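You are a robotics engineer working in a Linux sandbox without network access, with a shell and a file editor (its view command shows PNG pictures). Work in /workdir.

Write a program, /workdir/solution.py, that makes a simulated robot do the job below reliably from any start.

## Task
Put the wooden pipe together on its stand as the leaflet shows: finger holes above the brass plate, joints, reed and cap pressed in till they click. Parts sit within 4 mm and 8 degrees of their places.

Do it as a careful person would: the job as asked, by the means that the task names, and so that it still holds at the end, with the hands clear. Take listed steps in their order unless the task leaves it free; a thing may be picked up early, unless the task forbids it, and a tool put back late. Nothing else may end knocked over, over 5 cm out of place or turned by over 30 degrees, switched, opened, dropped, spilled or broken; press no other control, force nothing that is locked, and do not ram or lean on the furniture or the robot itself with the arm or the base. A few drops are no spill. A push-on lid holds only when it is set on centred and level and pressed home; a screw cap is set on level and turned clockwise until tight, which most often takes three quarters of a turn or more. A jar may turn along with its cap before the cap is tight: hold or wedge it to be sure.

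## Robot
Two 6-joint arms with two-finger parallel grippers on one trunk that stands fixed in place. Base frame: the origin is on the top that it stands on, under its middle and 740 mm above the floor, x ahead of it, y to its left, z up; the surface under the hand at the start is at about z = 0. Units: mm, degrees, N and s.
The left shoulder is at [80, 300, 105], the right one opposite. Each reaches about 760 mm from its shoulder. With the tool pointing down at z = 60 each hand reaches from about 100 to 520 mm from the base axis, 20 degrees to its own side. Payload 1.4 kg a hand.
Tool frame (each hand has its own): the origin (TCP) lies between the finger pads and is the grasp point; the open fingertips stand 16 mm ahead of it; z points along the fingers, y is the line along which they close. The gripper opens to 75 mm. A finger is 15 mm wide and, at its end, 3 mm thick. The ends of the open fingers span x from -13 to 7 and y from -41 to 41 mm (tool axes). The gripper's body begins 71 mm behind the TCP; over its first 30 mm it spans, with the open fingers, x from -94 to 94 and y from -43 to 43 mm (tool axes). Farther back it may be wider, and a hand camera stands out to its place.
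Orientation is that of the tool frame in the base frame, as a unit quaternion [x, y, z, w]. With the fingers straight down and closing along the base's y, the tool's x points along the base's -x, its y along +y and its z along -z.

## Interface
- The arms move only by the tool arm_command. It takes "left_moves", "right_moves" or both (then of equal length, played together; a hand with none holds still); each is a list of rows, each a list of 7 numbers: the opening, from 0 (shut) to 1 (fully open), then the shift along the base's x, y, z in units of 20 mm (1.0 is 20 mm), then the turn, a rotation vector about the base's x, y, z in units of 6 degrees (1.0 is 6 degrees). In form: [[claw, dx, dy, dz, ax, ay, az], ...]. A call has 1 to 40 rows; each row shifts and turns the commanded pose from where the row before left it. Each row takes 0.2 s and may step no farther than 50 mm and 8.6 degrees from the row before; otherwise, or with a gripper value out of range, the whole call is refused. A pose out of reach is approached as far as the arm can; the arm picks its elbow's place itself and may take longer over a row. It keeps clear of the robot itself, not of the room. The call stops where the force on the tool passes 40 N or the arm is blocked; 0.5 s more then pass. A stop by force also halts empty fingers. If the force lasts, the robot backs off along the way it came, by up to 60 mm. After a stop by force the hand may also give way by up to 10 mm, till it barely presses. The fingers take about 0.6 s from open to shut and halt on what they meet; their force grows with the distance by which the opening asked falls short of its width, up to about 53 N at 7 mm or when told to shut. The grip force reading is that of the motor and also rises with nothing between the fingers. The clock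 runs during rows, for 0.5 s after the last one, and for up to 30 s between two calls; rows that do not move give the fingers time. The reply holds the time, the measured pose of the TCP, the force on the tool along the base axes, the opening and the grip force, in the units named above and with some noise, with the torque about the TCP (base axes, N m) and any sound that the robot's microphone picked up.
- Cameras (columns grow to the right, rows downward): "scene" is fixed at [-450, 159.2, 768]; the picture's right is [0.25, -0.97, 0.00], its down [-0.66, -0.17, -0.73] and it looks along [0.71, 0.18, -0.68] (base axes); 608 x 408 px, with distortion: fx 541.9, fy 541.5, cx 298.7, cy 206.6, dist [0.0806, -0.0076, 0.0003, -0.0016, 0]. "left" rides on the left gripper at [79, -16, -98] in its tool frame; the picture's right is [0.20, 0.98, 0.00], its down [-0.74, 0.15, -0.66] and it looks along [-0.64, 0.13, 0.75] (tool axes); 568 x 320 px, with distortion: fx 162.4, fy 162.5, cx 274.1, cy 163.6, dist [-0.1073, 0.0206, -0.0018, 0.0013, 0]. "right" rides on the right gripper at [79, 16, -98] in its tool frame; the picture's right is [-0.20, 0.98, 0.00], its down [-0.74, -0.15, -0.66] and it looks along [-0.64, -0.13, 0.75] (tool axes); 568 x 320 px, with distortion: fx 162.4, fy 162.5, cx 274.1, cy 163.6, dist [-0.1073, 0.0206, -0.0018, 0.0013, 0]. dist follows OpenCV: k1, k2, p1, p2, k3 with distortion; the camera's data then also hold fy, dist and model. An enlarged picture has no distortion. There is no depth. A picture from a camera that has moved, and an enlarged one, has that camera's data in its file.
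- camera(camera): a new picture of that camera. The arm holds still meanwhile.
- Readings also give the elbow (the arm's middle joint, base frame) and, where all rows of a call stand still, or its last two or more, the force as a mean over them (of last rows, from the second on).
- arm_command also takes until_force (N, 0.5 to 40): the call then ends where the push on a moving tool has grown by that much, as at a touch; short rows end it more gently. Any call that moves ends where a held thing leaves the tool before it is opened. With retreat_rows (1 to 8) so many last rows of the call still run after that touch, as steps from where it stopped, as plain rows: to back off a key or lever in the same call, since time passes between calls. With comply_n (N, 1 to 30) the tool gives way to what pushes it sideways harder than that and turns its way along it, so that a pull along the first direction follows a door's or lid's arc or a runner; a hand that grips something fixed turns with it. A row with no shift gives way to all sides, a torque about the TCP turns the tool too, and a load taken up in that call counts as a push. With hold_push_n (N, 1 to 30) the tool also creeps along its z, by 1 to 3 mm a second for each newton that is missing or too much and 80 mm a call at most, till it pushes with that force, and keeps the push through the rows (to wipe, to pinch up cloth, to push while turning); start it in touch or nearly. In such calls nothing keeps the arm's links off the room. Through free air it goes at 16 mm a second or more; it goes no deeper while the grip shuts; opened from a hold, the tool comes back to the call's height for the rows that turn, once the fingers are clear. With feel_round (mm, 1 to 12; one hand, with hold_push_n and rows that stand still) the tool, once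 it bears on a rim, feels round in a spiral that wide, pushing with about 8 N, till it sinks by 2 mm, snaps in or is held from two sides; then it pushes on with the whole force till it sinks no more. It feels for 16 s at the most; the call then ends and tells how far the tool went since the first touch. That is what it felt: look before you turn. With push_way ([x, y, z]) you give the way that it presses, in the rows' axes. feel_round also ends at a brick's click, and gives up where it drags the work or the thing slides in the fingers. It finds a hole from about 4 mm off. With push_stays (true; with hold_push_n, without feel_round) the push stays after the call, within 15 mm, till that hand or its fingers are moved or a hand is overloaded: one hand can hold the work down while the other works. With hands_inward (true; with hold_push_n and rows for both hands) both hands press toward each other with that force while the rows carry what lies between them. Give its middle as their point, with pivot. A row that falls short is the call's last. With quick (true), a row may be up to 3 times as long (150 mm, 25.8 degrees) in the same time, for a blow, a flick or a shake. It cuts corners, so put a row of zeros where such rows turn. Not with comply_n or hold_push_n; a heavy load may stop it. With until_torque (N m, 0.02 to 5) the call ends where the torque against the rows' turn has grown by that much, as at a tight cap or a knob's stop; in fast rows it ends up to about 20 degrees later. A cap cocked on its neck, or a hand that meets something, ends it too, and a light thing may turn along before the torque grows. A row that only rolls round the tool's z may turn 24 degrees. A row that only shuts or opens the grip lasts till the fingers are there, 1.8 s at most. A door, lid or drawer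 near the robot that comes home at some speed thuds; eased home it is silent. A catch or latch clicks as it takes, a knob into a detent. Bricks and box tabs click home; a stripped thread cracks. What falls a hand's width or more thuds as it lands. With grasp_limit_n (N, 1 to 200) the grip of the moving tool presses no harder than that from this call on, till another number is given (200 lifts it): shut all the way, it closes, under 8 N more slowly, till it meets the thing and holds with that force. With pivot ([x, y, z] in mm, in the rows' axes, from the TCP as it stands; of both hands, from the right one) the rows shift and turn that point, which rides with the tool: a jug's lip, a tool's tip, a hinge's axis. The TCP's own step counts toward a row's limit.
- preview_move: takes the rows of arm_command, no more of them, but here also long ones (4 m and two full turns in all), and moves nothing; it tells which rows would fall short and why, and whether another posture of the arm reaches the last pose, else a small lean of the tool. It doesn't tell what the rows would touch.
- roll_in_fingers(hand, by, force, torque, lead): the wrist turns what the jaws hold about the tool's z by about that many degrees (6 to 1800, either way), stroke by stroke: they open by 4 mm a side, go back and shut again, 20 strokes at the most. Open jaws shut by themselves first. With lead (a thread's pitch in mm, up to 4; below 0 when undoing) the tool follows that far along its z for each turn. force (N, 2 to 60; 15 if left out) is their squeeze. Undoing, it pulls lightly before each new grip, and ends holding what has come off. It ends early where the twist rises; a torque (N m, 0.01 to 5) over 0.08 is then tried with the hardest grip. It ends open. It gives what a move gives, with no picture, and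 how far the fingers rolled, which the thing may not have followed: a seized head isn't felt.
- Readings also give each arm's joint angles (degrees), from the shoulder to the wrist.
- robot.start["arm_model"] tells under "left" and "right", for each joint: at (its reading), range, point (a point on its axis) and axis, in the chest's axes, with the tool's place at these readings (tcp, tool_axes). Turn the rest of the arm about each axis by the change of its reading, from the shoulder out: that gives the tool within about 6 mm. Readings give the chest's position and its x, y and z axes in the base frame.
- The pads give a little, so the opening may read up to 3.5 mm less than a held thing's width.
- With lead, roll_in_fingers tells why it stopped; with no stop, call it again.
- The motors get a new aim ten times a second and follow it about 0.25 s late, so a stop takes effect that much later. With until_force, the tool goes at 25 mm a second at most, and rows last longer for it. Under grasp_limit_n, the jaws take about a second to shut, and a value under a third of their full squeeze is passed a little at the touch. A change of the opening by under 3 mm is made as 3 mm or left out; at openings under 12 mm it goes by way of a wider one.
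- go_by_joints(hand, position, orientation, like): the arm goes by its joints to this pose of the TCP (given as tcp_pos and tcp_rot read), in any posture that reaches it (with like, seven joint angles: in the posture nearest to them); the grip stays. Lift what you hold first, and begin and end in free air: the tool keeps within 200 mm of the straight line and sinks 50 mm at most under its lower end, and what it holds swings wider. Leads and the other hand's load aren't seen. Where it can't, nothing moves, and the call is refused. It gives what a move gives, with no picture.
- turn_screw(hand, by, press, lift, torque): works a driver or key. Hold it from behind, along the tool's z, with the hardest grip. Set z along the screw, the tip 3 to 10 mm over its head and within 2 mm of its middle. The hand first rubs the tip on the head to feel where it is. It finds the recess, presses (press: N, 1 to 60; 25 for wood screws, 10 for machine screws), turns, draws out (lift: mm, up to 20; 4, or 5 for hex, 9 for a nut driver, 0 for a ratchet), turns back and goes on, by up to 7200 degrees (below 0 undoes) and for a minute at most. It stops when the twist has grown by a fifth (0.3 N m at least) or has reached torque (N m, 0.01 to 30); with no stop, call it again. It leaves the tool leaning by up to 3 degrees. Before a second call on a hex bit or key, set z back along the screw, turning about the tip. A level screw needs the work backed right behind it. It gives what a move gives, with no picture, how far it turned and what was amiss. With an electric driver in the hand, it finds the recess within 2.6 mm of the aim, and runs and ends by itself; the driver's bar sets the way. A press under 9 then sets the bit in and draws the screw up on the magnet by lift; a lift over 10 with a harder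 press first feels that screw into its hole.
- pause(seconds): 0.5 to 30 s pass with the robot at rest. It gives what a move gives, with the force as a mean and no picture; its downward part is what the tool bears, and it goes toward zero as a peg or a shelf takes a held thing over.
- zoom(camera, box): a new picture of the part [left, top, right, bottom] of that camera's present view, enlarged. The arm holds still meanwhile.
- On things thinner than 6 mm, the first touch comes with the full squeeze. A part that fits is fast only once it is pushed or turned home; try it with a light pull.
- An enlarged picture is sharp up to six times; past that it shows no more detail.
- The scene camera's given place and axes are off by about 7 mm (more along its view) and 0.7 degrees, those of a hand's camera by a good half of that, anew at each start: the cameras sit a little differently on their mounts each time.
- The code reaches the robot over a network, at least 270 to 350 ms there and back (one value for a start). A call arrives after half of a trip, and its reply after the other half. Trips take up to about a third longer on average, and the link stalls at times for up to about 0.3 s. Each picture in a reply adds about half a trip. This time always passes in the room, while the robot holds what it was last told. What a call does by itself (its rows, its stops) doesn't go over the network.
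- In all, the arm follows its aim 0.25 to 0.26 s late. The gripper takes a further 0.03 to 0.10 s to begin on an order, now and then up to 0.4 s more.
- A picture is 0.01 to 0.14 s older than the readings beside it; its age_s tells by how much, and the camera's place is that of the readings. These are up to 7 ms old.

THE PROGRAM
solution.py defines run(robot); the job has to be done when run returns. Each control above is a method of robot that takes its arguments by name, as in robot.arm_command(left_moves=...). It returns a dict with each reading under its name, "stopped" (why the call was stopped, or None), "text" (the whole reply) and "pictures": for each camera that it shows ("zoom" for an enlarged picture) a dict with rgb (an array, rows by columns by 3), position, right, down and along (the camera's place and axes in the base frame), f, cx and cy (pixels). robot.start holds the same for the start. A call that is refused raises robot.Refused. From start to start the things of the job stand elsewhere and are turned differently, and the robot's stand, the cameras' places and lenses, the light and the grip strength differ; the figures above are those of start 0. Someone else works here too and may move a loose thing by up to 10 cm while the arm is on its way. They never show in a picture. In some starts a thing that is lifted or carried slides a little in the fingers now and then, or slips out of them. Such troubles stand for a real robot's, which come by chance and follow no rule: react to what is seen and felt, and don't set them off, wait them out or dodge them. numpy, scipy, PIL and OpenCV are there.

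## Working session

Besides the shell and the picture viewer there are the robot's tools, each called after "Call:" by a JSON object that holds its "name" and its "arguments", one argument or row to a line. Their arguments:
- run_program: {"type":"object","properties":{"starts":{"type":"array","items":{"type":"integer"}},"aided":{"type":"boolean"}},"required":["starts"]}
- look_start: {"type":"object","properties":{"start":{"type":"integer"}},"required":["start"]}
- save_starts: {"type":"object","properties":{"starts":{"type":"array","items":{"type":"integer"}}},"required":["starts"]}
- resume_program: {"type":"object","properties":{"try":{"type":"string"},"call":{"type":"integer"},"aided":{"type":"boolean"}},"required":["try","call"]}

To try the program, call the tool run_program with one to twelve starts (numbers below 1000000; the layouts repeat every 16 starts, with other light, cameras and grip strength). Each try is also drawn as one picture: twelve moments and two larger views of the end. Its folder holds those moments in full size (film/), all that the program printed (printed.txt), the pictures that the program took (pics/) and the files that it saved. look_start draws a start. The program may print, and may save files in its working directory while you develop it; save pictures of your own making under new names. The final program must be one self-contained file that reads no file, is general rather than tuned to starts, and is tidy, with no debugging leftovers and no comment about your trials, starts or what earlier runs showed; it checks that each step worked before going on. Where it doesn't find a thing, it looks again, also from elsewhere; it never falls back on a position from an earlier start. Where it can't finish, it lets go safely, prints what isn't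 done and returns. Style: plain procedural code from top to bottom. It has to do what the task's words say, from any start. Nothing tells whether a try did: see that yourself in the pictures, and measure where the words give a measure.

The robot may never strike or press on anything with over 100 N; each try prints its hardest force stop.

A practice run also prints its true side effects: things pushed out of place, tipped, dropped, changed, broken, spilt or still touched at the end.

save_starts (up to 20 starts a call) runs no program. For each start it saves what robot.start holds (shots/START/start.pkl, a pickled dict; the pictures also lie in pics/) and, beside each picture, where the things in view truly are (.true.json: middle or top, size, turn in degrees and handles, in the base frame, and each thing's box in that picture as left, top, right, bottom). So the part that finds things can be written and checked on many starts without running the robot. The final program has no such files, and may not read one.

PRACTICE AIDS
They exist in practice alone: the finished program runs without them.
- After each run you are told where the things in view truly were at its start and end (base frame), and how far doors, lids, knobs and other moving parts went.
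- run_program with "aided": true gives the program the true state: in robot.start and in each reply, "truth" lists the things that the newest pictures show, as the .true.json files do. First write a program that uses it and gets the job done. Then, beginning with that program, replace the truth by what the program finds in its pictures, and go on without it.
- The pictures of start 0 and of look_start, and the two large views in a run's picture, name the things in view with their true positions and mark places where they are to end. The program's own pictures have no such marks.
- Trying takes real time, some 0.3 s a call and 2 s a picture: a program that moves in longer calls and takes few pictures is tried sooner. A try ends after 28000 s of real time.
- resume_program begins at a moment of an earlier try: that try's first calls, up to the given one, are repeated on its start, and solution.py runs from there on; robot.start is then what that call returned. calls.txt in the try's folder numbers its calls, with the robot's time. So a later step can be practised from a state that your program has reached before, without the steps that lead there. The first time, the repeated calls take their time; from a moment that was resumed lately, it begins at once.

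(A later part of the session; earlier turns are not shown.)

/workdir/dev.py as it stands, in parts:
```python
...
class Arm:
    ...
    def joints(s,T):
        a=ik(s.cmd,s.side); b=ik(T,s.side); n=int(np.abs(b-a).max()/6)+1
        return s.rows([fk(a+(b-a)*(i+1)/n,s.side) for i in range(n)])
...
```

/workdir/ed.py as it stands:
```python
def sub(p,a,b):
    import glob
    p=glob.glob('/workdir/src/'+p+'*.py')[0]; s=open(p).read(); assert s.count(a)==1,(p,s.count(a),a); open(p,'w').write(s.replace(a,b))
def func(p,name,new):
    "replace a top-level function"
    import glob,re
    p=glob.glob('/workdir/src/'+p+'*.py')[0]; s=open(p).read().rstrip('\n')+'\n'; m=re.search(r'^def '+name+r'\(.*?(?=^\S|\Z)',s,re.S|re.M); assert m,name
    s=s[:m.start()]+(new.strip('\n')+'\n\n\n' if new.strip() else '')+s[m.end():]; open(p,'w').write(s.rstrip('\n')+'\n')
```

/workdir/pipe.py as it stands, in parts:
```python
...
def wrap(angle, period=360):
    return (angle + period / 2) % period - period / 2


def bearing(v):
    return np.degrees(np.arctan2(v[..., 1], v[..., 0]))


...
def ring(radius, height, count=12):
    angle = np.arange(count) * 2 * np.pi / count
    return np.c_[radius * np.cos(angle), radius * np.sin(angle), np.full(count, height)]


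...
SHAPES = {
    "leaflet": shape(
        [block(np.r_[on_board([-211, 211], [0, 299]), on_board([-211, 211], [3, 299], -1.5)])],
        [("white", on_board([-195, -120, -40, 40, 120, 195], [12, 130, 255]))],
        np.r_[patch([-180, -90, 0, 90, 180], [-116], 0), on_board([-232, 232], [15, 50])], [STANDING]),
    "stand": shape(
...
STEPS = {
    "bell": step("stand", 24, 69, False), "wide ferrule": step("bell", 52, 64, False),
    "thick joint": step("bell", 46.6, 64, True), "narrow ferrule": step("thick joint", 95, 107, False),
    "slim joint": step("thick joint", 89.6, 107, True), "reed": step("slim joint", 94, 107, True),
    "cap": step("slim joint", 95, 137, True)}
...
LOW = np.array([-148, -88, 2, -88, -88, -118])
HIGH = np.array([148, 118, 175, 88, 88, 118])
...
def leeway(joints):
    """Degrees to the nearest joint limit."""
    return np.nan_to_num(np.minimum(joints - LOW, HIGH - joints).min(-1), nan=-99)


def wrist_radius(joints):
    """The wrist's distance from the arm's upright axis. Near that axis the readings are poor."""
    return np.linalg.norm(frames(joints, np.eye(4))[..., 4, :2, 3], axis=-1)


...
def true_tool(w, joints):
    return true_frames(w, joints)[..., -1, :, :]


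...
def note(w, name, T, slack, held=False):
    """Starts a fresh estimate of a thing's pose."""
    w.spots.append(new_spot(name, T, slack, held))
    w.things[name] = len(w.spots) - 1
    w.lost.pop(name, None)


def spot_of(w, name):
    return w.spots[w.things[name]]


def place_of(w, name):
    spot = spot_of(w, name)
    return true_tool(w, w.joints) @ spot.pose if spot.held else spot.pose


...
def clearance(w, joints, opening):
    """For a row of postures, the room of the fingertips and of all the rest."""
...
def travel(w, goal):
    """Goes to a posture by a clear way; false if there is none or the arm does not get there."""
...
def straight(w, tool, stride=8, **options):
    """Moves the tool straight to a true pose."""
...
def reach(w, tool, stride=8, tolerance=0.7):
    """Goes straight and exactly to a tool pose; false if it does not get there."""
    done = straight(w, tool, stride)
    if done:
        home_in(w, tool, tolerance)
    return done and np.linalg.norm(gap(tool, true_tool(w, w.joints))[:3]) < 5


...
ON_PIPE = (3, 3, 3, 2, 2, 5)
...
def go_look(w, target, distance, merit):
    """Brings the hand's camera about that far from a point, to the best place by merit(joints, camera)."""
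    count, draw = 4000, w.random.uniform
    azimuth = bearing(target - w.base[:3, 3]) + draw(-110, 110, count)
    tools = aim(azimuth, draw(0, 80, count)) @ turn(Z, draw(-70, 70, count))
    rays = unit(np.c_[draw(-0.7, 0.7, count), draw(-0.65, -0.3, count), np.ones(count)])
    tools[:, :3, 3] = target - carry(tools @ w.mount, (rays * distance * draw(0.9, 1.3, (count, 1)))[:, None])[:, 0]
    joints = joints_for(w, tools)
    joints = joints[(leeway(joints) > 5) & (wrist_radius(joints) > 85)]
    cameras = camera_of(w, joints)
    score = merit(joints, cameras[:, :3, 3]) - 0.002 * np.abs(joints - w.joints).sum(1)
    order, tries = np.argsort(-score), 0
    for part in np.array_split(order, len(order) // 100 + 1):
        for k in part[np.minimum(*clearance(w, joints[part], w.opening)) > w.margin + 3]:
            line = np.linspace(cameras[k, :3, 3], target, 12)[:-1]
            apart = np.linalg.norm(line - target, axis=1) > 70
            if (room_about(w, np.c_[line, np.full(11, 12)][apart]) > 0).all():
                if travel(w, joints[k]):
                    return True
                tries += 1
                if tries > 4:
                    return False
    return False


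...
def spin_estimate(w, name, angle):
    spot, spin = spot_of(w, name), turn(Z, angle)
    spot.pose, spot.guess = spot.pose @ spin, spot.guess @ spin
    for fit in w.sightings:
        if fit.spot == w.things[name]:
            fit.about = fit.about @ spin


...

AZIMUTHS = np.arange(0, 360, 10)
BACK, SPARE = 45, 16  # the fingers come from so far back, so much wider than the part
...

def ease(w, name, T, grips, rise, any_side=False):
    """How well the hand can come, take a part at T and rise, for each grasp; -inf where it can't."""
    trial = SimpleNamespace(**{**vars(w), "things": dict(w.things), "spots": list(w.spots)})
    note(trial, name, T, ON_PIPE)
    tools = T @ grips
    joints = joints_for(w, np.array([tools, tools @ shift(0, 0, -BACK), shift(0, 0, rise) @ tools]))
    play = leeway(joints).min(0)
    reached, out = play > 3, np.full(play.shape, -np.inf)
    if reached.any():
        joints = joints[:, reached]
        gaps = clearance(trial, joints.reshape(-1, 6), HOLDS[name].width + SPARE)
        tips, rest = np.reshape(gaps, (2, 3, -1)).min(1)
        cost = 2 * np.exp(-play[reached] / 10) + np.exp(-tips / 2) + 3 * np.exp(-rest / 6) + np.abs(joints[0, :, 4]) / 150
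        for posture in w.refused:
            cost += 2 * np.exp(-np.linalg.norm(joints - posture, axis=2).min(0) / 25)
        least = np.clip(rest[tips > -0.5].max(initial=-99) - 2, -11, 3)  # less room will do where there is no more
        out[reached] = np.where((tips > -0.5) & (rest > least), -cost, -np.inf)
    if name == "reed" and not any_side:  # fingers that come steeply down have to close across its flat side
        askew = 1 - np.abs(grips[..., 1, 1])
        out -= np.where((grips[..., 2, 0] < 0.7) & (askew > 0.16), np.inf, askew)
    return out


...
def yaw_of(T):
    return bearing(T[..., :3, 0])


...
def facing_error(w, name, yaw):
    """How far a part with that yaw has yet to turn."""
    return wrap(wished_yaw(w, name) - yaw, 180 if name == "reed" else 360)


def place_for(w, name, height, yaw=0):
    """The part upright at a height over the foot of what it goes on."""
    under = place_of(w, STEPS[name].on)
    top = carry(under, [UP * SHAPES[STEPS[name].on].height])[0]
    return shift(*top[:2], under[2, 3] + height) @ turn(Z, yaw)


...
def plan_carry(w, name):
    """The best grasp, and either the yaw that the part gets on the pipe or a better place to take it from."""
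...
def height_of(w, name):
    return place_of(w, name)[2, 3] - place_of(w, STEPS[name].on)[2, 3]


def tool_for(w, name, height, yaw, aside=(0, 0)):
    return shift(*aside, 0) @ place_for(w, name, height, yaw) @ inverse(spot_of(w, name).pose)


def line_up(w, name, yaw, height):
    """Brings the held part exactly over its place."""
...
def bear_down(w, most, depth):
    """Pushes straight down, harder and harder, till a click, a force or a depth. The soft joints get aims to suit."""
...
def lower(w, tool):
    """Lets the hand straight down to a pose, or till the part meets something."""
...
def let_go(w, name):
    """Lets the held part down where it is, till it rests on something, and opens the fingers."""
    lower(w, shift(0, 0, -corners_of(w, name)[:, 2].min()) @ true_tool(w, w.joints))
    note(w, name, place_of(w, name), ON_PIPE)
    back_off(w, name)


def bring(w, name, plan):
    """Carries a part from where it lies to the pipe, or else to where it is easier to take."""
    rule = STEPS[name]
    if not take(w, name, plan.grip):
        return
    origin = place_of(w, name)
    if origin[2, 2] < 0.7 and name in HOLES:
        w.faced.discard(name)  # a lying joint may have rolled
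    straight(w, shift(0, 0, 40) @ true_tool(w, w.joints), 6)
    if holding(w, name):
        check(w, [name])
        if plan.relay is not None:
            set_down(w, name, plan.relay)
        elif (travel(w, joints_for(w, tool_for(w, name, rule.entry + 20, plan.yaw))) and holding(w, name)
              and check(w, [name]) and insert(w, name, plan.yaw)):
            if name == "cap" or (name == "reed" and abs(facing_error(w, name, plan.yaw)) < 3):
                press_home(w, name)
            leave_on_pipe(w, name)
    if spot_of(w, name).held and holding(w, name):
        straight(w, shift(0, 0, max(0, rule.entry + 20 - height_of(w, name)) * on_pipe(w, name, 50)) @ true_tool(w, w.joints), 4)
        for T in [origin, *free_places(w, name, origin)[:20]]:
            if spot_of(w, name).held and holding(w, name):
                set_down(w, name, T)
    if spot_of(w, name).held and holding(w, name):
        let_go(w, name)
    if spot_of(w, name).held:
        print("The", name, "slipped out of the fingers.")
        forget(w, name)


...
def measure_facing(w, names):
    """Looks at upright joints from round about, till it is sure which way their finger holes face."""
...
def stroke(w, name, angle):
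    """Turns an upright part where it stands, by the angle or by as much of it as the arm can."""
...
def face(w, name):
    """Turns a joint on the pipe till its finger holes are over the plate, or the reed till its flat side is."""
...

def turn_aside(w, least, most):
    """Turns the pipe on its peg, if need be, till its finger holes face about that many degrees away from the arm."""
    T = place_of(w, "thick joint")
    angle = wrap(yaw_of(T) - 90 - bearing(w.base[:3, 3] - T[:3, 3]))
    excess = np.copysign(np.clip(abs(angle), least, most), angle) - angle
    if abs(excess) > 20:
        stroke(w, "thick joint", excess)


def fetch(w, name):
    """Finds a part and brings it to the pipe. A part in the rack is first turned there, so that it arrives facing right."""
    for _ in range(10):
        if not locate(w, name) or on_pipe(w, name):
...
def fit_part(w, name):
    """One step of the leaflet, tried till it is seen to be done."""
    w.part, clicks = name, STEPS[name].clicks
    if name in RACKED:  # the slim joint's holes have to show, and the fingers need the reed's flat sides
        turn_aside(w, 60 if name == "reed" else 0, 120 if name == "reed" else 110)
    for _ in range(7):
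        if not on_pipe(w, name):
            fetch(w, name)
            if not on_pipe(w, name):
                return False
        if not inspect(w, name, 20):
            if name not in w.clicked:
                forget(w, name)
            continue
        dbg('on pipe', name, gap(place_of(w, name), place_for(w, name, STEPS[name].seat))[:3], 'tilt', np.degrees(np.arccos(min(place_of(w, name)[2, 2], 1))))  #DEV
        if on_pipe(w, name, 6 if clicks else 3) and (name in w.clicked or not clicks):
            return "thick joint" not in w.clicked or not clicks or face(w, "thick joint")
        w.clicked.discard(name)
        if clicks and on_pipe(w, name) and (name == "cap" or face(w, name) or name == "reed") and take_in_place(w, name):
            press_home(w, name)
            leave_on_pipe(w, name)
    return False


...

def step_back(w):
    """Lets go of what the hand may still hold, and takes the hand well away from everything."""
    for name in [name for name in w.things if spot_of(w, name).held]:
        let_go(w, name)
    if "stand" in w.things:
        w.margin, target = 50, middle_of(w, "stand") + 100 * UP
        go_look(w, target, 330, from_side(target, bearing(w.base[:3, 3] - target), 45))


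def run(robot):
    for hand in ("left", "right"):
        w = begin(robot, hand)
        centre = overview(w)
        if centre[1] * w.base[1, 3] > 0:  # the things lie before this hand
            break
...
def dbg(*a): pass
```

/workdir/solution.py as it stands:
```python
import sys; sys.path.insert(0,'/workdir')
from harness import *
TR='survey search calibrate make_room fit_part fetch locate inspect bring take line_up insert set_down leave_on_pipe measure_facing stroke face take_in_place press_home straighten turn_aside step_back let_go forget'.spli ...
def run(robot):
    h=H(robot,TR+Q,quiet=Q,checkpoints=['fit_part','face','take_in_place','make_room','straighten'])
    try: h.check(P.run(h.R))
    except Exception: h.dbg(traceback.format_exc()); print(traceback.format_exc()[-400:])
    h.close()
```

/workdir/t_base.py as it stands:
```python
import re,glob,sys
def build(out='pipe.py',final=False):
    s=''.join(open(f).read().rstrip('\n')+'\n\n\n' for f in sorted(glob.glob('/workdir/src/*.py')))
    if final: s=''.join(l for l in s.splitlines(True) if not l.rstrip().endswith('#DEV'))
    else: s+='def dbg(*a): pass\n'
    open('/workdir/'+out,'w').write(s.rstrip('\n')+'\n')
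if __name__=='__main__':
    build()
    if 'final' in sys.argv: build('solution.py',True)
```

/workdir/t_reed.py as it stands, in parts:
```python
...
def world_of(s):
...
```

```bash
cd /workdir && export OMP_NUM_THREADS=1; cat show.py; grep -n "" runs/018_start19/trace.txt | awk '$2>=616 && $2<=650' | cut -d: -f2- | sed 's/  */ /g' | cut -c1-130 | head -50; python3 show.py 018_start19 619-632 c=4 k=1
```

```text
"python3 show.py RUN i j k ... : overlays of the pictures with these call numbers (a-b: range)"
from t_util import *
def shots(run):
    it=load('runs/'+run); sn=pickle.load(open(f'runs/{run}/snaps.pkl','rb')); return it,sn
def get(it,sn,i):
    w=sn[i]; return w,read_picture(w,it[i][2]['pictures']['zoom'],it[i][1]['camera']!='scene')
if __name__=='__main__':
    run=sys.argv[1]; it,sn=shots(run); opt=dict(a.split('=') for a in sys.argv[2:] if '=' in a); base=int(open(f'runs/{run}/trace.txt').readline().split()[0]) if 'rel' in opt else 0
    want=[]
    for a in sys.argv[2:]:
        if '=' not in a: lo,hi=(a.split('-')*2)[:2]; want+=[i for i in sorted(sn) if int(lo)<=i+base<=int(hi)]
    ims=[]; k=float(opt.get('k',1))
    for i in want or sorted(sn):
        w,pic=get(it,sn,i); im=draw(w,pic,[] if 'raw' in opt else None,k=max(k,1),c=(0,255,0),balls='balls' in opt); im=cv2.resize(im,None,fx=320*max(k,1)/im.shape[0],fy=320*max(k,1)/im.shape[0],interpolation=cv2.INTER_AREA); im=cv2.copyMakeBorder(im,0,0,0,max(0,int(568*max(k,1))-im.shape[1]),0)
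        cv2.putText(im,str(i+base),(5,25),0,.9,(0,0,255),2); ims.append(im)
    mont(ims,'tmp/m.png',int(opt.get('c',3)),min(k,1))
 618 927.8 gripped 7.90 [ 0.3 0.1 -0.0 0.1 0.1 0.1]
 618 927.8 -> True
 620 930.0 recheck reed hand 1.24 1.24 105 surprise 3.67 [ 1.2 0.4 0.2 -0.2 1.8 -0.3]
 621 930.0 recheck reed scene 1.25 1.28 32 surprise 0.79 [ 0.4 0.1 -0.0 0.0 0.1 -0.0]
 623 936.3 travel([ -7.3 -35.7 93.8 71.9 23.1 19.8]) -> True
 624 936.3 recheck reed hand 1.26 1.32 105 surprise 2.20 [ 0.2 -0.2 0.0 0.1 -0.0 -0.3]
 625 936.3 recheck reed scene 1.13 1.24 117 surprise 9.19 [-0.3 0.1 -0.1 0.2 0.7 -0.4]
 625 936.3 insert(reed,113.51)
 625 936.3 line_up(reed,113.51,113.00)
 626 936.3 recheck reed hand 1.50 1.54 68 surprise 1.26 [ 0.0 -0.1 0.0 -0.1 -0.0 -0.0]
 626 936.3 recheck slim joint hand 1.29 1.37 117 surprise 9.26 [-0.1 0.0 -0.1 -0.7 0.8 -0.0]
 627 936.3 recheck reed scene 1.27 1.30 119 surprise 2.90 [-0.1 0.0 -0.0 0.1 0.4 -0.4]
 627 936.3 recheck slim joint scene 1.54 1.53 195 surprise 2.22 [ 0.3 0.1 0.0 0.0 -0.2 0.0]
 627 936.3 miss [ -3.0 2.9 -17.1 0.1 -1.2 0.8]
 630 942.0 recheck reed hand 1.31 1.32 92 surprise 0.99 [ 0.1 -0.1 0.0 -0.1 -0.0 -0.1]
 630 942.0 recheck slim joint hand 1.34 1.47 113 surprise 7.44 [ 0.5 0.2 0.1 0.0 -0.0 -0.0]
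 631 942.0 recheck reed scene 1.08 1.22 116 surprise 12.05 [ 0.2 -0.1 0.0 -0.2 -0.4 -0.1]
 631 942.0 recheck slim joint scene 1.50 1.50 188 surprise 1.64 [ 0.1 0.0 0.0 0.0 -0.1 -0.0]
 631 942.0 miss [0.7 0.6 0.4 0.1 0.3 0.2]
 635 947.6 -> True
 641 954.2 lower [-0.3 -0.5 12.1 -0.0 0.0 -0.1] F [ 0.0 -0.4 0.6]
 642 955.4 lower [-0.2 -0.2 8.8 0.0 0.1 -0.1] F [-0.3 -1.6 0.7]
 643 956.6 lower [-0.7 0.1 7.0 0.1 0.3 0.1] F [-0.1 -1.2 0.6]
 644 957.8 lower [-0.6 -0.5 4.7 0.1 0.3 -0.1] F [1.0 0.7 1.0]
 645 959.0 lower [-0.6 0.5 2.4 0.1 0.3 0.1] F [ 0.5 -0.6 1.6]
 646 960.0 lower [-0.5 -0.6 1.5 0.0 0.1 -0.2] F [0.0 0.1 1.2]
 646 960.0 inserted reed 95.46 [0.0 0.0]
 646 960.0 -> True
 646 960.0 press_home(reed)
 647 961.5 bear 2.50 [ 0.2 0.2 -1.1 -0.3 0.3 -0.0] F [ 0.0 -1.0 2.9] w 7.90 True strain 0.13
 648 962.9 bear 5.00 [ 0.3 -0.3 -0.1 -0.2 -0.4 0.1] F [0.4 1.8 7.9] w 7.90 True strain 0.22
 649 964.3 bear 7.50 [ 0.7 0.5 -0.2 -0.1 -0.2 0.3] F [-0.3 -1.0 9.8] w 7.90 True strain 0.32
 650 965.7 TEXT heard: snap
 650 965.7 bear 10.00 [-0.8 1.1 -1.9 -0.0 0.6 -0.1] F [-0.9 -1.1 11.1] w 7.90 True strain 0.39
```

View /workdir/tmp/m.png

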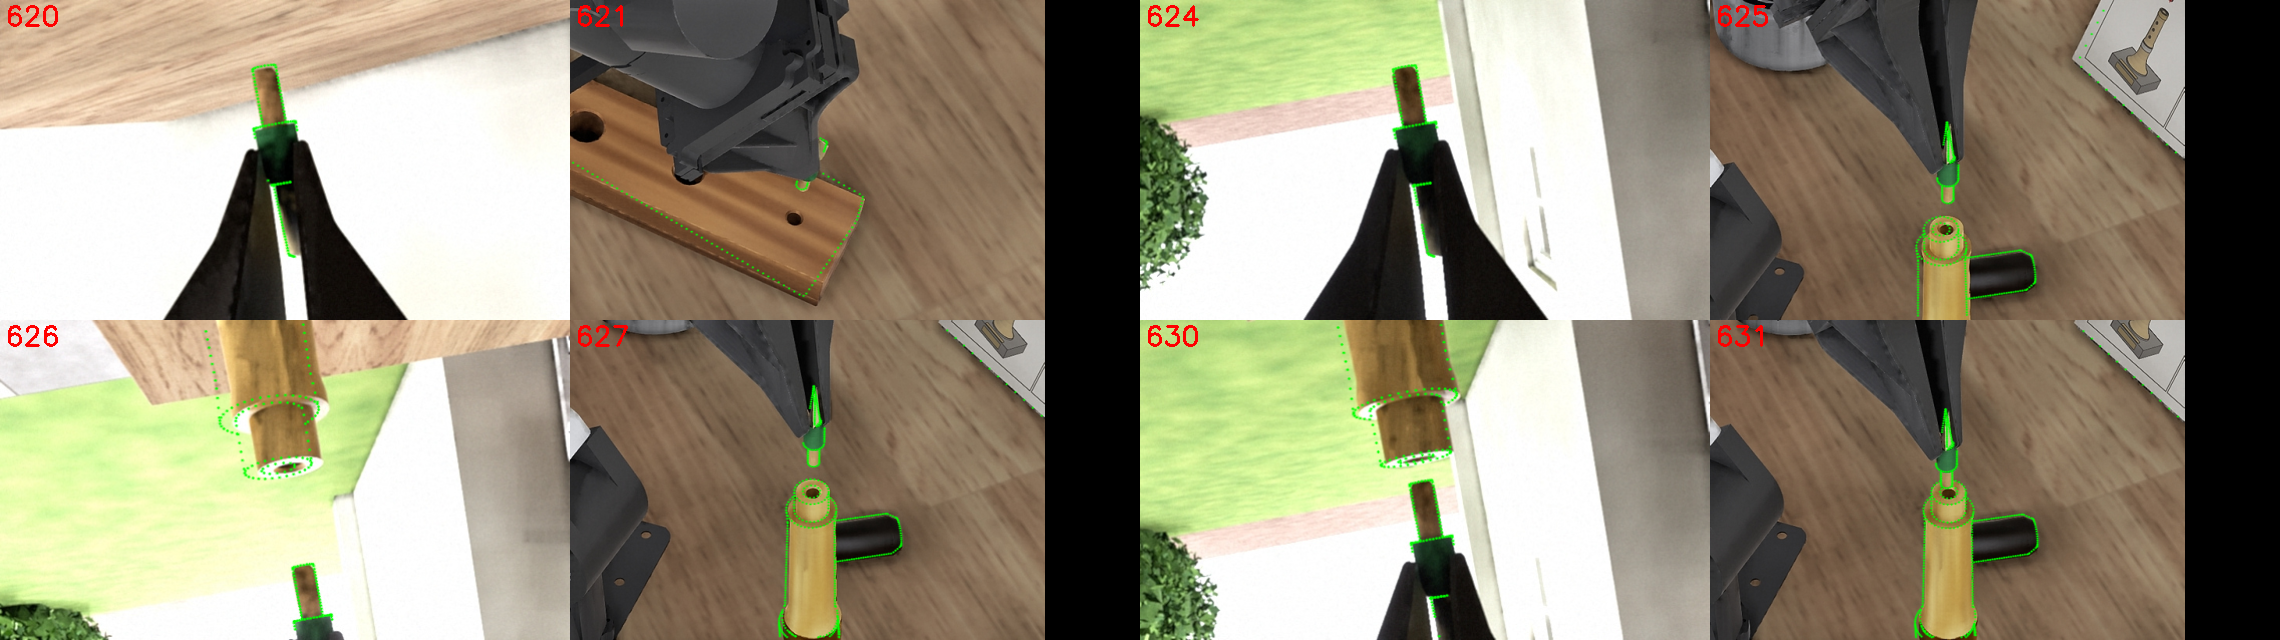

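```bash
cd /workdir && export OMP_NUM_THREADS=1; python3 t_ry2.py 018 017 016 015 014 013 012 011 010 009 2>/dev/null | grep -o "GRIP([^)]*)" | sed 's/GRIP(t//; s/ askew / /; s/->/ /; s/)//' | awk '{b=$2;a=$3; if(b<0){b=-b;a=-a}; print b, a, $1}' | sort -n | awk '{printf "%s->%s(t%s) ", $1,$2,$3} END {print ""}'; cat t_off2.py; cat t_off.py
```

```text
15->15(t46) 20->20(t81) 22->20(t81) 40->40(t0) 
"depth error of the line-up: as estimated, and from the hand's picture alone"
from show import *
import glob,re
from multiprocessing import Pool
def work(run):
    it,sn=shots(run[5:]); L=open(run+'/trace.txt').read().split('\n'); k={}; H=[]; out=[]
    for n,a,r,t in it:
        for x in r.get('truth') or []: k={**k,NAMES[x['name']]:x}
        H.append(k)
    for j,l in enumerate(L):
        m=re.search(r'line_up\((.*?),.*,(.*)\)',l)
        if not m or m.group(1) not in('cap','reed','narrow ferrule') or (m.group(1)=='cap' and m.group(2)[:3]!='143'): continue
        n=m.group(1); on=STEPS[n].on; e=next(j2 for j2 in range(j+1,len(L)) if '->' in L[j2])
        for x in L[j:e]:
            if 'recheck '+n+' hand' not in x: continue
            i=int(x.split()[0]); w,pic=get(it,sn,i); C=camera_of(w,pic.joints); A=turn(Z,yaw_of(place_of(w,'stand'))-H[i]['stand']['yaw'])
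            v=unit(((place_of(w,on)-C)[:3,3])*[1,1,0]); ref='reed' if n=='cap' else on
            true=A[:3,:3]@np.subtract(H[i][n]['centre'],H[i][ref]['centre'])@v
            mid=lambda nm,T:carry(T,[UP*SHAPES[nm].height*(1 if nm==on else .5)])[0]
            est=(mid(n,place_of(w,n))-mid(on,place_of(w,on)))@v; row=[est-true]
            for nm in [on]+(['reed','narrow ferrule'] if n=='cap' else []):
                f=fit_outline(w,pic,nm,*expect(w,pic,new_spot(nm,place_of(w,nm),(5,5,5,1.5,1.5,5))))
                row.append((mid(n,place_of(w,n))-mid(nm,C@f.seen))@v-true if quality(f)>.8 else np.nan)
            out.append((n,run[5:],i,np.array(row),np.linalg.norm((place_of(w,on)-C)[:2,3])))
    return out
if __name__=='__main__':
    with Pool(2) as p: R=sum(p.map(work,[r for a in sys.argv[1:] for r in sorted(glob.glob('runs/%s_*'%a))]),[])
    for n in('narrow ferrule','reed','cap'):
        a=np.array([r[3] for r in R if r[0]==n]); print(n,len(a),'mean',np.nanmean(a,0),'sd',np.nanstd(a,0))
        if n!='narrow ferrule': print(' '.join('%s/%d:%s'%(r[1][9:],r[2],r[3]) for r in R if r[0]==n and (n=='cap' or abs(r[3][0])>2)))
"true offset of the held part from what it goes on after each line_up: along the hand camera's view, and across"
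from t_util import *
import glob,re
R={}
for run in sorted([r for a in sys.argv[1:] for r in glob.glob('runs/%s_*'%a)],key=lambda r:int(r.split('start')[1])):
    it=pickle.load(open(run+'/log.pkl','rb')); L=open(run+'/trace.txt').read().split('\n'); k={}; H=[]
    for n,a,r,t in it:
        for x in r.get('truth') or []: k={**k,NAMES[x['name']]:x}
        H.append(k)
    for j,l in enumerate(L):
        m=re.search(r'line_up\((.*?),.*,(.*)\)',l)
        if not m: continue
        n=m.group(1); e=next(j2 for j2 in range(j+1,len(L)) if '->' in L[j2]); i=int(L[e].split()[0]); h='left' if H[i]['stand']['centre'][1]>0 else 'right'
        r=next(it[q][2] for q in range(i,0,-1) if h+'_tcp_rot' in it[q][2]); T=rpose(r,h); cam=carry(T,[[79,16 if h=='right' else -16,-98]])[0]
        on=STEPS[n].on; tp=lambda x:shift(*x['centre'])
        d=np.subtract(H[i][n]['centre'],H[i]['reed' if n=='cap' else {'thick joint':'wide ferrule','slim joint':'narrow ferrule'}.get(n,on)]['centre'])[:2]; v=unit((T[:3,3]-cam)[:2])
        sc=sum('scene' in x and 'FAIL' not in x for x in L[j:e] if 'recheck '+n in x)>0
        R.setdefault(n+(m.group(2)[:3] if n=='cap' else ''),[]).append((d@v,d@[-v[1],v[0]],sc,run[5:].replace('_start','/')))
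for n,v in R.items():
    a=np.array([x[:2] for x in v]); print(n,len(v),'mean',a.mean(0),'sd',a.std(0),' '.join('%s:%.0f,%.0f%s'%(x[3],x[0],x[1],'' if x[2] else '!') for x in v if np.hypot(*x[:2])>(2.4 if n[:3]!='cap' else 0)))
```

```bash
cd /workdir && export OMP_NUM_THREADS=1; python3 t_ry2.py 018 015 013 2>/dev/null | grep -o "GRIP([^)]*)" | sed 's/GRIP(t//; s/ askew / /; s/->/ /; s/)//' | awk '{b=$2;a=$3; if(b<0){b=-b;a=-a}; if (a-b>=2||b-a>=2) print b, a, $1}' | sort -n | awk '{printf "%s->%s(t%s) ", $1,$2,$3} END {print ""}'; python3 t_off.py 018 015 | cut -c1-700; time python3 t_off2.py 018 | cut -c1-2500
```

```text
1->12(t53) 4->10(t62) 5->14(t53) 8->10(t63) 9->16(t45) 10->14(t30) 11->14(t52) 11->17(t43) 12->15(t53) 22->20(t81) 30->15(t45) 30->43(t53) 37->40(t53) 38->30(t51) 38->40(t45) 38->44(t65) 39->33(t66) 39->41(t52) 40->42(t51) 47->45(t52) 49->47(t75) 57->47(t25) 
bell 21 mean [ 0.8  3.8] sd [  4.5  17.3] 015/12:21,81 018/21:-3,-1
wide ferrule 20 mean [ 0.1 -0.0] sd [ 1.0  0.8] 
thick joint 21 mean [ 0.8 -0.2] sd [ 0.7  1.1] 015/15:2,-3 015/15:2,-3
narrow ferrule 20 mean [-0.9 -0.6] sd [ 1.3  1.3] 015/14:-2,-3! 018/16:-3,0! 018/21:-4,1 018/22:-2,2
slim joint 20 mean [ 0.1 -0.2] sd [ 0.9  0.9] 
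reed 22 mean [ 1.0 -0.2] sd [ 1.8  0.9] 015/2:4,-1! 015/2:3,-2! 015/2:5,-1! 015/2:5,-1! 018/29:3,-1
cap143 16 mean [-1.9  0.2] sd [ 1.9  1.3] 015/2:1,0 015/8:-5,-2 015/9:-5,-1 015/15:-3,-2 018/16:-2,1! 018/19:-1,0 018/20:-1,1 018/21:-6,1! 018/21:-2,1! 018/22:-1,3 018/23:-1,0 018/28:-1,2 018/29:-1,1 018/30:-0,-1 018/31:-3,-1
cap113 16 mean [-0.7  0.3] sd [ 0.9  0.9] 015/2:-0,1 015/8:-1,-1 015/9:1,0 015/15:-1,-1 018/17:-1,1 018/19:-1,0 018/21:-2,2! 018/21:-2,0! 018/22:0,2 018/23:-1,0 018/28:-2,1 018/29:-1,1 018/30:-1,-1
narrow ferrule 20 mean [ 1.3  1.0] sd [ 1.2  1.3]
reed 22 mean [-0.3 -2.3] sd [ 1.3  1.5]
21/513:[-2.2 -0.5] 23/569:[-2.2 -6.1] 29/618:[-2.5 -3.7] 29/623:[-2.7 -4.1]
cap 23 mean [ 2.0 -1.2  0.4  nan] sd [ 2.5  1.4  1.8  nan]
16/589:[ 1.2 -2.7 -2.9  nan] 16/594:[ 1.0 -2.9 -3.4  nan] 17/692:[ 1.0 -0.3  1.1  nan] 17/695:[ 0.4 -1.0  0.7  nan] 19/691:[ 1.7 -1.6 -0.2  nan] 19/697:[ 2.1 -2.0  0.6  nan] 20/603:[ 1.2  0.1 -1.1  nan] 21/605:[ 5.4  0.6  1.9  nan] 21/610:[ 6.1  0.1  2.8  nan] 21/649:[-7.1 -1.7  3.9  nan] 21/656:[ 1.1 -2.0  3.1  nan] 22/704:[ 3.0  0.1  2.0  nan] 22/709:[ 1.8 -0.9  2.1  nan] 23/687:[ 5.9  1.1 -1.0  nan] 23/691:[ 2.9 -3.6  0.0  nan] 28/627:[ 2.4  0.7  0.1  nan] 28/631:[ 2.4 -1.5 -0.2  nan] 29/687:[ 2.2 -3.2 -1.5  nan] 29/691:[ 0.1 -3.6 -2.3  nan] 30/685:[ 2.9  0.0  0.3  nan] 30/692:[ 1.3 -1.0  0.3  nan] 31/662:[ 3.7 -0.2  1.4  nan] 31/667:[ 2.8 -1.9  0.8  nan]/workdir/t_off2.py:29: RuntimeWarning: Mean of empty slice
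  a=np.array([r[3] for r in R if r[0]==n]); print(n,len(a),'mean',np.nanmean(a,0),'sd',np.nanstd(a,0))
numpy/lib/_nanfunctions_impl.py:2015: RuntimeWarning: Degrees of freedom <= 0 for slice.
  var = nanvar(a, axis=axis, dtype=dtype, out=out, ddof=ddof,

real	0m9.511s
user	0m15.420s
sys	0m0.822s
```

```bash
cd /workdir && export OMP_NUM_THREADS=1; cat > tmp/e1.py <<'EOF'
from ed import *
sub('l_',"AZIMUTHS = np.arange(0, 360, 10)","AZIMUTHS = np.arange(5, 360, 10)")
sub('l_','''def ease(w, name''','''def steady(grips):
    """Whether the fingers close 15 degrees off the reed's flat side. Taken otherwise, it may roll between them."""
    return np.abs(np.abs(grips[..., 1, 1]) - np.cos(np.radians(15))) < 0.01


def ease(w, name''')
sub('l_','''    if name == "reed" and not any_side:  # fingers that come steeply down have to close across its flat side
        askew = 1 - np.abs(grips[..., 1, 1])
        out -= np.where((grips[..., 2, 0] < 0.7) & (askew > 0.16), np.inf, askew)
''','''    if name == "reed" and not any_side:  # fingers that reach up along its blade would pinch the blade's edges
        out -= np.where(steady(grips), 0, np.where(grips[..., 2, 0] < 0.7, np.inf, 3))
''')
sub('m_','''(name == "reed" and abs(facing_error(w, name, plan.yaw)) < 3):''','''(name == "reed" and steady(plan.grip) and abs(facing_error(w, name, plan.yaw)) < 3):''')
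func('m_','insert','''
def ease_down(w, name, yaw, top, bottom):
    """Lowers the held part from over the height top to bottom. Where it catches, it is tried a little aside."""
    for aside in np.r_[[[0, 0]] * 2, ring(1.2, 0, 4)[:, :2], ring(2.2, 0, 6)[:, :2]]:
        if not line_up(w, name, yaw, top + 6):
            return False
        reach(w, tool_for(w, name, top + 1.5, yaw, aside), 3, 0.35)
        lower(w, tool_for(w, name, bottom, yaw, aside))
        if height_of(w, name) > bottom + 1.5:
            bear_down(w, 3, height_of(w, name) - bottom)
        dbg('inserted', name, height_of(w, name), aside)  #DEV
        if height_of(w, name) < top - 4:
            return True
        straight(w, tool_for(w, name, top + 6, yaw), 4)
    return False


def insert(w, name, yaw):
    """Sets the held part into or onto its place, as far as it goes lightly. The cap has to pass the reed first."""
    rule = STEPS[name]
    rim = SHAPES[rule.on].height
    if name == "cap":
        note(w, rule.on, place_of(w, rule.on), ON_PIPE)  # this high up, only the view from here is exact enough
        if not ease_down(w, name, yaw, rule.entry, rim + 6):
            return False
    return ease_down(w, name, yaw, rim, rule.seat)
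''')
func('m_','turn_aside','''
def turn_aside(w, least, most):
    """Turns the pipe on its peg, if need be, till its finger holes face about that many degrees away from the arm."""
    for _ in range(3):
        T = place_of(w, "thick joint")
        angle = wrap(yaw_of(T) - 90 - bearing(w.base[:3, 3] - T[:3, 3]))
        excess = np.copysign(np.clip(abs(angle), least, most), angle) - angle
        if abs(excess) < 15:
            break
        stroke(w, "thick joint", excess)
        measure_facing(w, ["thick joint"])
''')
sub('m_','''turn_aside(w, 60 if name == "reed" else 0, 120 if name == "reed" else 110)''','''turn_aside(w, 80 if name == "reed" else 0, 100 if name == "reed" else 115)''')
sub('j_','''    joints = joints[(leeway(joints) > 5) & (wrist_radius(joints) > 85)]
''','''    joints = joints[(leeway(joints) > 5) & (wrist_radius(joints) > 85)]
    if not len(joints):
        return False
''')
func('z_','step_back','''
def step_back(w):
    """Lets go of what the hand may still hold, and takes the hand well away from everything."""
    for name in [name for name in w.things if spot_of(w, name).held]:
        let_go(w, name)
    if "stand" in w.things:
        postures = np.clip(w.random.normal(w.joints, 30, (2000, 6)), LOW + 10, HIGH - 10)
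        away = np.linalg.norm((true_tool(w, postures) - place_of(w, "stand"))[:, :2, 3], axis=1)
        merit = (np.minimum(np.minimum(*clearance(w, postures, w.opening)), 60) + np.minimum(away, 180) / 3
                 - np.abs(postures - w.joints).sum(1) / 20)
        for posture in postures[np.argsort(-merit)[:8]]:
            if travel(w, posture):
                break
''')
EOF
PYTHONPATH=. python3 tmp/e1.py && python3 t_base.py && cat t_plan.py
```

```text
"plans for all layouts from true places"
from t_reed import *
from harness import brief
import pipe,time
from multiprocessing import Pool
def work(s):
    out=[]; pipe.dbg=lambda *a: out.append(' '.join(brief(v) for v in a[1 if a[0]=='plan' else 0:-3 if a[0]=='plan' else None]))
    w,tr=world_of(s); yaw=yaw_of(tr['stand'])
    for n,r in STEPS.items():
        if n=='reed':
            a=wrap(bearing(tr['stand'][:3,3]-w.base[:3,3])-yaw,180); out.append('a%.0f'%a)
            if abs(a)>45: spin_estimate(w,'thick joint',a-25*np.sign(a))
        p=plan_carry(w,n)
        if p and p.relay is not None: note(w,n,p.relay,ON_TABLE); plan_carry(w,n)
        note(w,n,place_for(w,n,r.seat,yaw),ON_PIPE)
    return s,out
if __name__=='__main__':
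    t=time.time()
    with Pool(2) as pool: R=pool.map(work,range(16))
    for s,o in R:
        print(s,' '.join('%s:%s/t%s/r%s'%(l[:4],l.split(' pick')[0].split()[-1],l.split('tilt ')[1].split('.')[0],l.split('roll ')[1].split()[0]) if 'pick' in l else l[:11] for l in o))
    print(time.time()-t)
```

```bash
cd /workdir && export OMP_NUM_THREADS=1; cat t_reed.py | head -20; cat > t_plan2.py <<'EOF'
"reed plans for all layouts and pipe angles"
from t_reed import *
from harness import brief
import pipe,time
from multiprocessing import Pool
def work(s):
    out=[]; res=[]; pipe.dbg=lambda *a: out.append(a)
    w,tr=world_of(s); yaw=yaw_of(tr['stand'])
    for n,r in STEPS.items():
        if n=='reed': break
        note(w,n,place_for(w,n,r.seat,yaw),ON_PIPE)
    T=place_of(w,'thick joint'); near=bearing(w.base[:3,3]-T[:3,3]); a0=wrap(yaw-90-near)
    for ang in (65,72,80,90,100,108,115):
        spin_estimate(w,'thick joint',wrap(near+90+np.sign(a0)*ang-yaw_of(place_of(w,'thick joint')))); w.faced.add('reed')
        plan_carry(w,'reed'); a=[o for o in out if o[0]=='plan'][-1]; res.append('%5.1f/%4.1f az%3d t%2.0f'%(a[4],a[6],a[10],a[12]))
    return '%2d d%3.0f a%4.0f '%(s,np.linalg.norm((T-w.base)[:2,3]),a0)+' |'.join(res)
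if __name__=='__main__':
    with Pool(2) as pool: print('\n'.join(pool.map(work,range(16))))
EOF
python3 t_plan2.py; python3 t_plan.py
```

```text
from t_util import *
import pipe
def world_of(s):
    st=pickle.load(open(f'shots/{s}/start.pkl','rb')); st.setdefault('text',''); tr=truth(s); w=begin(SimpleNamespace(start=st),'left' if tr['stand'][1,3]>0 else 'right'); w.floor,w.margin=0,15
    if 'reed' not in tr: tr['reed']=tr['rack']@shift(58,0,11)
    if 'leaflet' not in tr: tr['leaflet']={12:shift(591,79,0)@turn(Z,-140),15:shift(540,-70,0)@turn(Z,-45)}[s]
    if 'cap' not in tr: tr['cap']=tpose({'name': 'reed cap', 'centre': [19.0, -128.0, 12.0], 'size': [24.0, 24.0, 53.0], 'yaw': -39.0, 'tilt': 90})
    d=tr['stand'][:3,3]-w.base[:3,3]; d[2]=0
    if np.linalg.norm(d)<235: tr['stand']=shift(*42*unit(d))@tr['stand']
    for n,T in tr.items(): note(w,n,T,ON_TABLE)
    w.table=np.array([middle_of(w,n)[:2] for n in w.things if n!='leaflet']); w.faced={'reed','slim joint'}
    return w,tr
if __name__=='__main__':
  for s in range(16):
    w,tr=world_of(s)
    for n,r in list(STEPS.items())[:5]: note(w,n,place_for(w,n,r.seat,yaw_of(tr['stand'])),ON_PIPE)
    T=tr['reed']; g=grasps('reed',AZIMUTHS); f=lambda a:' '.join('%4.1f'%-v if np.isfinite(v) else '   .' for v in a)
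    S=place_for(w,'reed',94,yaw_of(tr['stand']))
    print(s,'reed r %.0f'%np.hypot(*(T-w.base)[:2,3]),'stand r %.0f'%np.hypot(*(tr['stand']-w.base)[:2,3]), 'rack rel yaw %.0f'%wrap(yaw_of(tr['rack'])-bearing((T-w.base)[:3,3])))
    print('  take',f(ease(w,'reed',T,g,40).max(0).reshape(-1,2).max(1)[:13]),'| any',f(ease(w,'reed',T,g,40,True).max(0).reshape(-1,2).max(1)[:13]))
 0 d370 a 132  -1.2/-2.2 az 15 t45 | -1.2/-2.1 az 15 t45 | -1.2/-2.1 az 15 t45 | -1.2/-2.3 az 15 t45 | -1.2/-2.6 az 15 t45 | -1.9/-2.1 az 15 t52 | -1.2/-2.2 az345 t45
 1 d439 a 141  -2.3/-1.7 az 15 t52 | -2.3/-1.6 az 15 t52 | -2.3/-1.7 az 15 t52 | -0.9/-2.9 az345 t45 | -0.9/-2.2 az345 t45 | -0.9/-2.2 az345 t45 | -0.9/-2.4 az345 t45
 2 d415 a 168  -1.5/-1.7 az 15 t52 | -1.5/-1.6 az 15 t52 | -1.5/-1.6 az 15 t52 | -1.5/-1.8 az 15 t52 | -1.5/-1.9 az 15 t52 | -1.5/-2.1 az 15 t52 | -1.5/-2.5 az 15 t52
 3 d215 a-140  -0.7/-4.7 az165 t45 | -0.7/-4.4 az165 t45 | -0.7/-4.5 az165 t45 | -inf/-inf az  5 t 0 | -0.7/-4.5 az195 t45 | -0.7/-4.4 az195 t45 | -0.7/-4.7 az195 t45
 4 d251 a   5  -1.3/-3.4 az 15 t45 | -1.3/-3.2 az 15 t45 | -1.3/-3.3 az 15 t45 | -1.3/-4.0 az345 t45 | -1.3/-3.3 az345 t45 | -1.3/-3.3 az345 t45 | -1.3/-3.5 az345 t45
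 5 d230 a 121  -0.6/-4.1 az 15 t45 | -0.6/-3.9 az 15 t45 | -0.6/-3.9 az 15 t45 | -1.3/-3.6 az345 t52 | -1.3/-3.2 az345 t52 | -1.3/-3.1 az345 t52 | -1.3/-3.3 az345 t52
 6 d434 a-142  -1.1/-1.7 az165 t52 | -1.1/-1.6 az165 t52 | -1.1/-1.6 az165 t52 | -1.1/-1.8 az165 t52 | -0.6/-2.2 az195 t45 | -0.6/-2.2 az195 t45 | -0.6/-2.3 az195 t45
 7 d303 a-171  -1.2/-1.8 az165 t52 | -1.2/-1.7 az165 t52 | -1.2/-1.7 az165 t52 | -1.2/-1.9 az165 t52 | -0.6/-2.6 az195 t45 | -0.6/-2.6 az195 t45 | -0.6/-2.7 az195 t45
 8 d246 a 105  -0.6/-3.9 az 15 t45 | -0.6/-3.3 az 15 t45 | -0.6/-3.4 az 15 t45 | -1.1/-2.9 az345 t52 | -1.1/-2.6 az345 t52 | -1.1/-2.6 az345 t52 | -1.1/-2.8 az345 t52
 9 d264 a-127  -0.8/-3.4 az165 t45 | -0.8/-3.2 az165 t45 | -0.8/-3.2 az165 t45 | -0.8/-3.5 az195 t45 | -0.8/-3.2 az195 t45 | -0.8/-3.2 az195 t45 | -0.8/-3.3 az195 t45
10 d356 a 130  -0.5/-2.2 az 15 t45 | -0.5/-2.1 az 15 t45 | -0.5/-2.1 az 15 t45 | -0.5/-2.3 az 15 t45 | -0.7/-2.1 az345 t45 | -0.7/-2.1 az345 t45 | -0.7/-2.2 az345 t45
11 d253 a  37  -0.7/-3.4 az 15 t45 | -0.7/-3.2 az 15 t45 | -0.7/-3.3 az 15 t45 | -1.4/-2.9 az345 t52 | -0.8/-3.3 az345 t45 | -0.8/-3.3 az345 t45 | -1.4/-2.8 az345 t52
12 d322 a  84  -1.2/-1.7 az 15 t52 | -1.2/-1.6 az 15 t52 | -1.2/-1.7 az 15 t52 | -1.2/-1.8 az 15 t52 | -0.9/-2.2 az345 t45 | -0.9/-2.2 az345 t45 | -0.9/-2.3 az345 t45
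13 d226 a  71  -0.6/-4.1 az 15 t45 | -0.6/-3.9 az 15 t45 | -0.6/-3.9 az 15 t45 | -0.6/-4.9 az 15 t45 | -0.6/-3.9 az345 t45 | -0.6/-3.9 az345 t45 | -0.6/-4.1 az345 t45
14 d280 a 145  -0.6/-2.8 az 15 t45 | -0.6/-2.7 az 15 t45 | -0.6/-2.7 az 15 t45 | -1.0/-2.3 az345 t52 | -1.0/-2.1 az345 t52 | -1.0/-2.1 az345 t52 | -1.0/-2.3 az345 t52
15 d320 a  93  -0.7/-2.3 az 15 t45 | -0.7/-2.1 az 15 t45 | -0.7/-2.2 az 15 t45 | -0.7/-2.4 az 15 t45 | -0.9/-2.2 az345 t45 | -0.9/-2.1 az345 t45 | -0.9/-2.3 az345 t45
0 bell:-3.13/t15/r0 wide:-0.90/t22/r0 thic:-4.00/t90/r0 narr:-1.38/t30/r0 slim:-3.71/t37/r0 a-42 reed:-4.75/t52/r0 cap :-2.46/t90/r0
1 bell:-3.24/t22/r0 wide:-0.77/t30/r0 thic:-1.54/t90/r0 narr:-3.39/t30/r180 slim:-2.77/t45/r0 a-51 reed:-3.31/t45/r0 cap :-2.86/t75/r0
2 bell:-3.09/t52/r0 wide:-0.94/t37/r0 thic:-2.18/t60/r0 narr:-1.08/t30/r0 slim:-2.78/t52/r0 a-78 reed:-3.95/t52/r0 cap :-4.54/t67/r180 relay -3.24 cap :-2.40/t90/r0
3 bell:-3.15/t15/r0 wide:-1.07/t15/r0 thic:-2.30/t60/r0 narr:-inf/t0/r0 relay -3.20 narr:-1.48/t30/r0 slim:-2.64/t52/r0 a50 reed:-5.46/t45/r0 cap :-3.93/t67/r0
4 bell:-3.24/t22/r0 wide:-0.80/t30/r0 thic:-2.71/t67/r180 narr:-1.12/t30/r0 slim:-3.83/t37/r0 a85 reed:-5.63/t45/r0 cap :-3.09/t82/r0
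5 bell:-3.12/t15/r0 wide:-1.12/t22/r0 thic:-3.14/t67/r180 narr:-1.50/t30/r0 slim:-2.14/t60/r0 a-31 reed:-4.89/t52/r0 cap :-inf/t0/r0 relay -3.85 cap :-2.85/t75/r0
6 bell:-3.24/t22/r0 wide:-1.30/t15/r0 thic:-1.79/t90/r0 narr:-3.27/t30/r180 slim:-2.36/t60/r0 a52 reed:-2.92/t45/r0 cap :-2.72/t75/r0
7 bell:-3.10/t15/r0 wide:-0.85/t15/r0 thic:-1.97/t60/r0 narr:-1.02/t30/r0 slim:-2.23/t67/r0 a81 reed:-3.35/t45/r0 cap :-2.57/t90/r0
8 bell:-3.12/t15/r0 wide:-1.04/t15/r0 thic:-2.28/t75/r0 narr:-1.13/t37/r0 slim:-1.61/t60/r0 a-15 reed:-3.69/t52/r0 cap :-inf/t0/r0 relay -3.60 cap :-2.59/t67/r0
9 bell:-3.10/t15/r0 wide:-1.68/t0/r0 thic:-1.98/t67/r0 narr:-1.34/t30/r0 slim:-2.18/t60/r0 a37 reed:-4.69/t45/r0 cap :-inf/t0/r0 relay -4.60 cap :-2.56/t60/r0
10 bell:-3.17/t15/r0 wide:-0.95/t15/r0 thic:-inf/t0/r0 relay -3.45 thic:-1.65/t75/r0 narr:-1.38/t30/r0 slim:-1.82/t52/r0 a-40 reed:-3.25/t52/r0 cap :-2.55/t60/r0
11 bell:-3.10/t15/r0 wide:-0.88/t15/r0 thic:-4.04/t52/r180 narr:-2.20/t22/r0 slim:-1.05/t60/r0 a53 reed:-4.09/t45/r0 cap :-inf/t0/r0 relay -3.69 cap :-2.70/t82/r0
12 bell:-3.17/t52/r0 wide:-0.98/t15/r0 thic:-1.59/t67/r0 narr:-1.23/t30/r0 slim:-1.80/t60/r0 a6 reed:-2.97/t52/r0 cap :-3.89/t97/r0
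13 bell:-3.14/t15/r0 wide:-0.97/t15/r0 thic:-3.44/t82/r0 narr:-2.15/t22/r0 slim:-1.41/t60/r0 a19 reed:-4.55/t45/r0 cap :-4.46/t82/r0
14 bell:-3.37/t7/r0 wide:-0.91/t15/r0 thic:-2.11/t75/r0 narr:-inf/t0/r0 relay -3.01 narr:-1.33/t30/r0 slim:-2.43/t60/r0 a-55 reed:-3.30/t52/r0 cap :-2.74/t90/r0
15 bell:-3.09/t15/r0 wide:-0.94/t15/r0 thic:-inf/t0/r0 relay -3.33 thic:-1.60/t67/r0 narr:-3.11/t30/r180 slim:-1.67/t60/r0 a-3 reed:-3.16/t45/r0 cap :-2.39/t82/r0
20.671319246292114
```

```bash
cd /workdir && export OMP_NUM_THREADS=1; cat > tmp/e2.py <<'EOF'
from ed import *
func('m_','turn_aside','''
def turn_aside(w, angles):
    """Turns the pipe on its peg, if need be, till its finger holes face away from the arm by one of these angles."""
    for _ in range(3):
        T = place_of(w, "thick joint")
        excess = min(wrap(angles + bearing(w.base[:3, 3] - T[:3, 3]) + 90 - yaw_of(T)), key=abs)
        if abs(excess) < 10:
            break
        stroke(w, "thick joint", excess)
        measure_facing(w, ["thick joint"])
''')
sub('m_','''turn_aside(w, 80 if name == "reed" else 0, 100 if name == "reed" else 115)''','''turn_aside(w, np.array([-105, -75, 75, 105]) if name == "reed" else np.arange(-120, 121, 10))''')
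sub('m_','''            return "thick joint" not in w.clicked or not clicks or face(w, "thick joint")
''','''            return not clicks or face(w, "thick joint")
''')
EOF
PYTHONPATH=. python3 tmp/e2.py && python3 t_base.py; grep -n "turn_aside\|stroke \|yaws\|facing error" runs/018_start{16,23}/trace.txt | sed 's/  */ /g' | cut -d: -f1,3- | cut -c10-120
```

```text
start16/trace.txt: 215 329.1 yaws [171.8 171.9] stand 39.62
start16/trace.txt: 215 329.1 facing error -132.23
start16/trace.txt: 215 329.1 stroke -132.23 2.31 az 260 tilt 37.50
start16/trace.txt: 240 377.9 yaws [40.5 40.5] stand 39.59
start16/trace.txt: 240 377.9 facing error -0.96
start16/trace.txt: 275 427.7 yaws [40.4 40.1] stand 39.58
start16/trace.txt: 275 427.7 facing error -0.67
start16/trace.txt: 319 487.2 turn_aside(0,110)
start16/trace.txt: 319 487.2 stroke -22.15 1.15 az 330 tilt 75.00
start16/trace.txt: 355 533.0 yaws [171.6 174.3] stand 39.57
start16/trace.txt: 355 533.0 stroke 150.00 3.51 az 30 tilt 0.00
start16/trace.txt: 382 585.0 yaws [-37.2 -36.8] stand 39.63
start16/trace.txt: 432 648.8 yaws [18.8 18.9] [18.4 17.6] stand 39.62
start16/trace.txt: 432 648.8 facing error 0.78
start16/trace.txt: 463 693.8 yaws [18.9 18.7] stand 39.62
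start16/trace.txt: 463 693.8 facing error 20.81
start16/trace.txt: 463 693.8 stroke 20.00 1.12 az 330 tilt 67.50
start16/trace.txt: 484 726.6 yaws [41.1 39.6] stand 39.62
start16/trace.txt: 484 726.6 facing error -0.75
start16/trace.txt: 484 726.6 turn_aside(60,120)
start16/trace.txt: 490 745.9 stroke 30.00 1.12 az 340 tilt 22.50
start16/trace.txt: 564 855.1 yaws [39.5 40.0] stand 39.67
start16/trace.txt: 564 855.1 facing error -0.06
start16/trace.txt: 626 943.9 yaws [40.4 39.0] stand 39.67
start16/trace.txt: 626 943.9 facing error -0.04
start23/trace.txt: 236 340.5 yaws [155.2 154.7] stand 118.58
start23/trace.txt: 236 340.5 facing error -36.37
start23/trace.txt: 236 340.5 stroke -36.37 1.83 az 240 tilt 60.00
start23/trace.txt: 257 370.1 yaws [] stand 118.58
start23/trace.txt: 257 370.1 facing error -0.44
start23/trace.txt: 292 419.9 yaws [117.5 116.8] stand 118.53
start23/trace.txt: 292 419.9 facing error 1.38
start23/trace.txt: 339 479.3 turn_aside(0,110)
start23/trace.txt: 339 479.3 stroke 61.89 1.94 az 220 tilt 67.50
start23/trace.txt: 375 530.8 yaws [-93.2 -95.8 -91.7 -92.8] stand 118.45
start23/trace.txt: 375 530.8 stroke -130.00 3.40 az 130 tilt 60.00
start23/trace.txt: 409 586.7 yaws [136.8 137.5] stand 118.38
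start23/trace.txt: 473 667.5 yaws [176.9 179.3] [177.0 178.7] stand 118.41
start23/trace.txt: 473 667.5 facing error 0.24
start23/trace.txt: 506 720.4 yaws [179.8 179.5] stand 118.42
start23/trace.txt: 506 720.4 facing error -61.23
start23/trace.txt: 506 720.4 stroke -61.23 1.93 az 230 tilt 67.50
start23/trace.txt: 528 760.0 yaws [] stand 118.46
start23/trace.txt: 528 760.0 facing error 0.32
start23/trace.txt: 528 760.0 turn_aside(60,120)
start23/trace.txt: 528 760.0 stroke 50.00 1.66 az 220 tilt 67.50
start23/trace.txt: 607 877.3 yaws [164.0 166.2] stand 118.47
start23/trace.txt: 607 877.3 facing error -46.58
start23/trace.txt: 607 877.3 stroke -46.58 1.50 az 210 tilt 67.50
start23/trace.txt: 630 910.9 yaws [] stand 118.46
start23/trace.txt: 630 910.9 facing error -0.34
start23/trace.txt: 730 1057.2 yaws [] stand 118.45
start23/trace.txt: 730 1057.2 facing error -0.36
```

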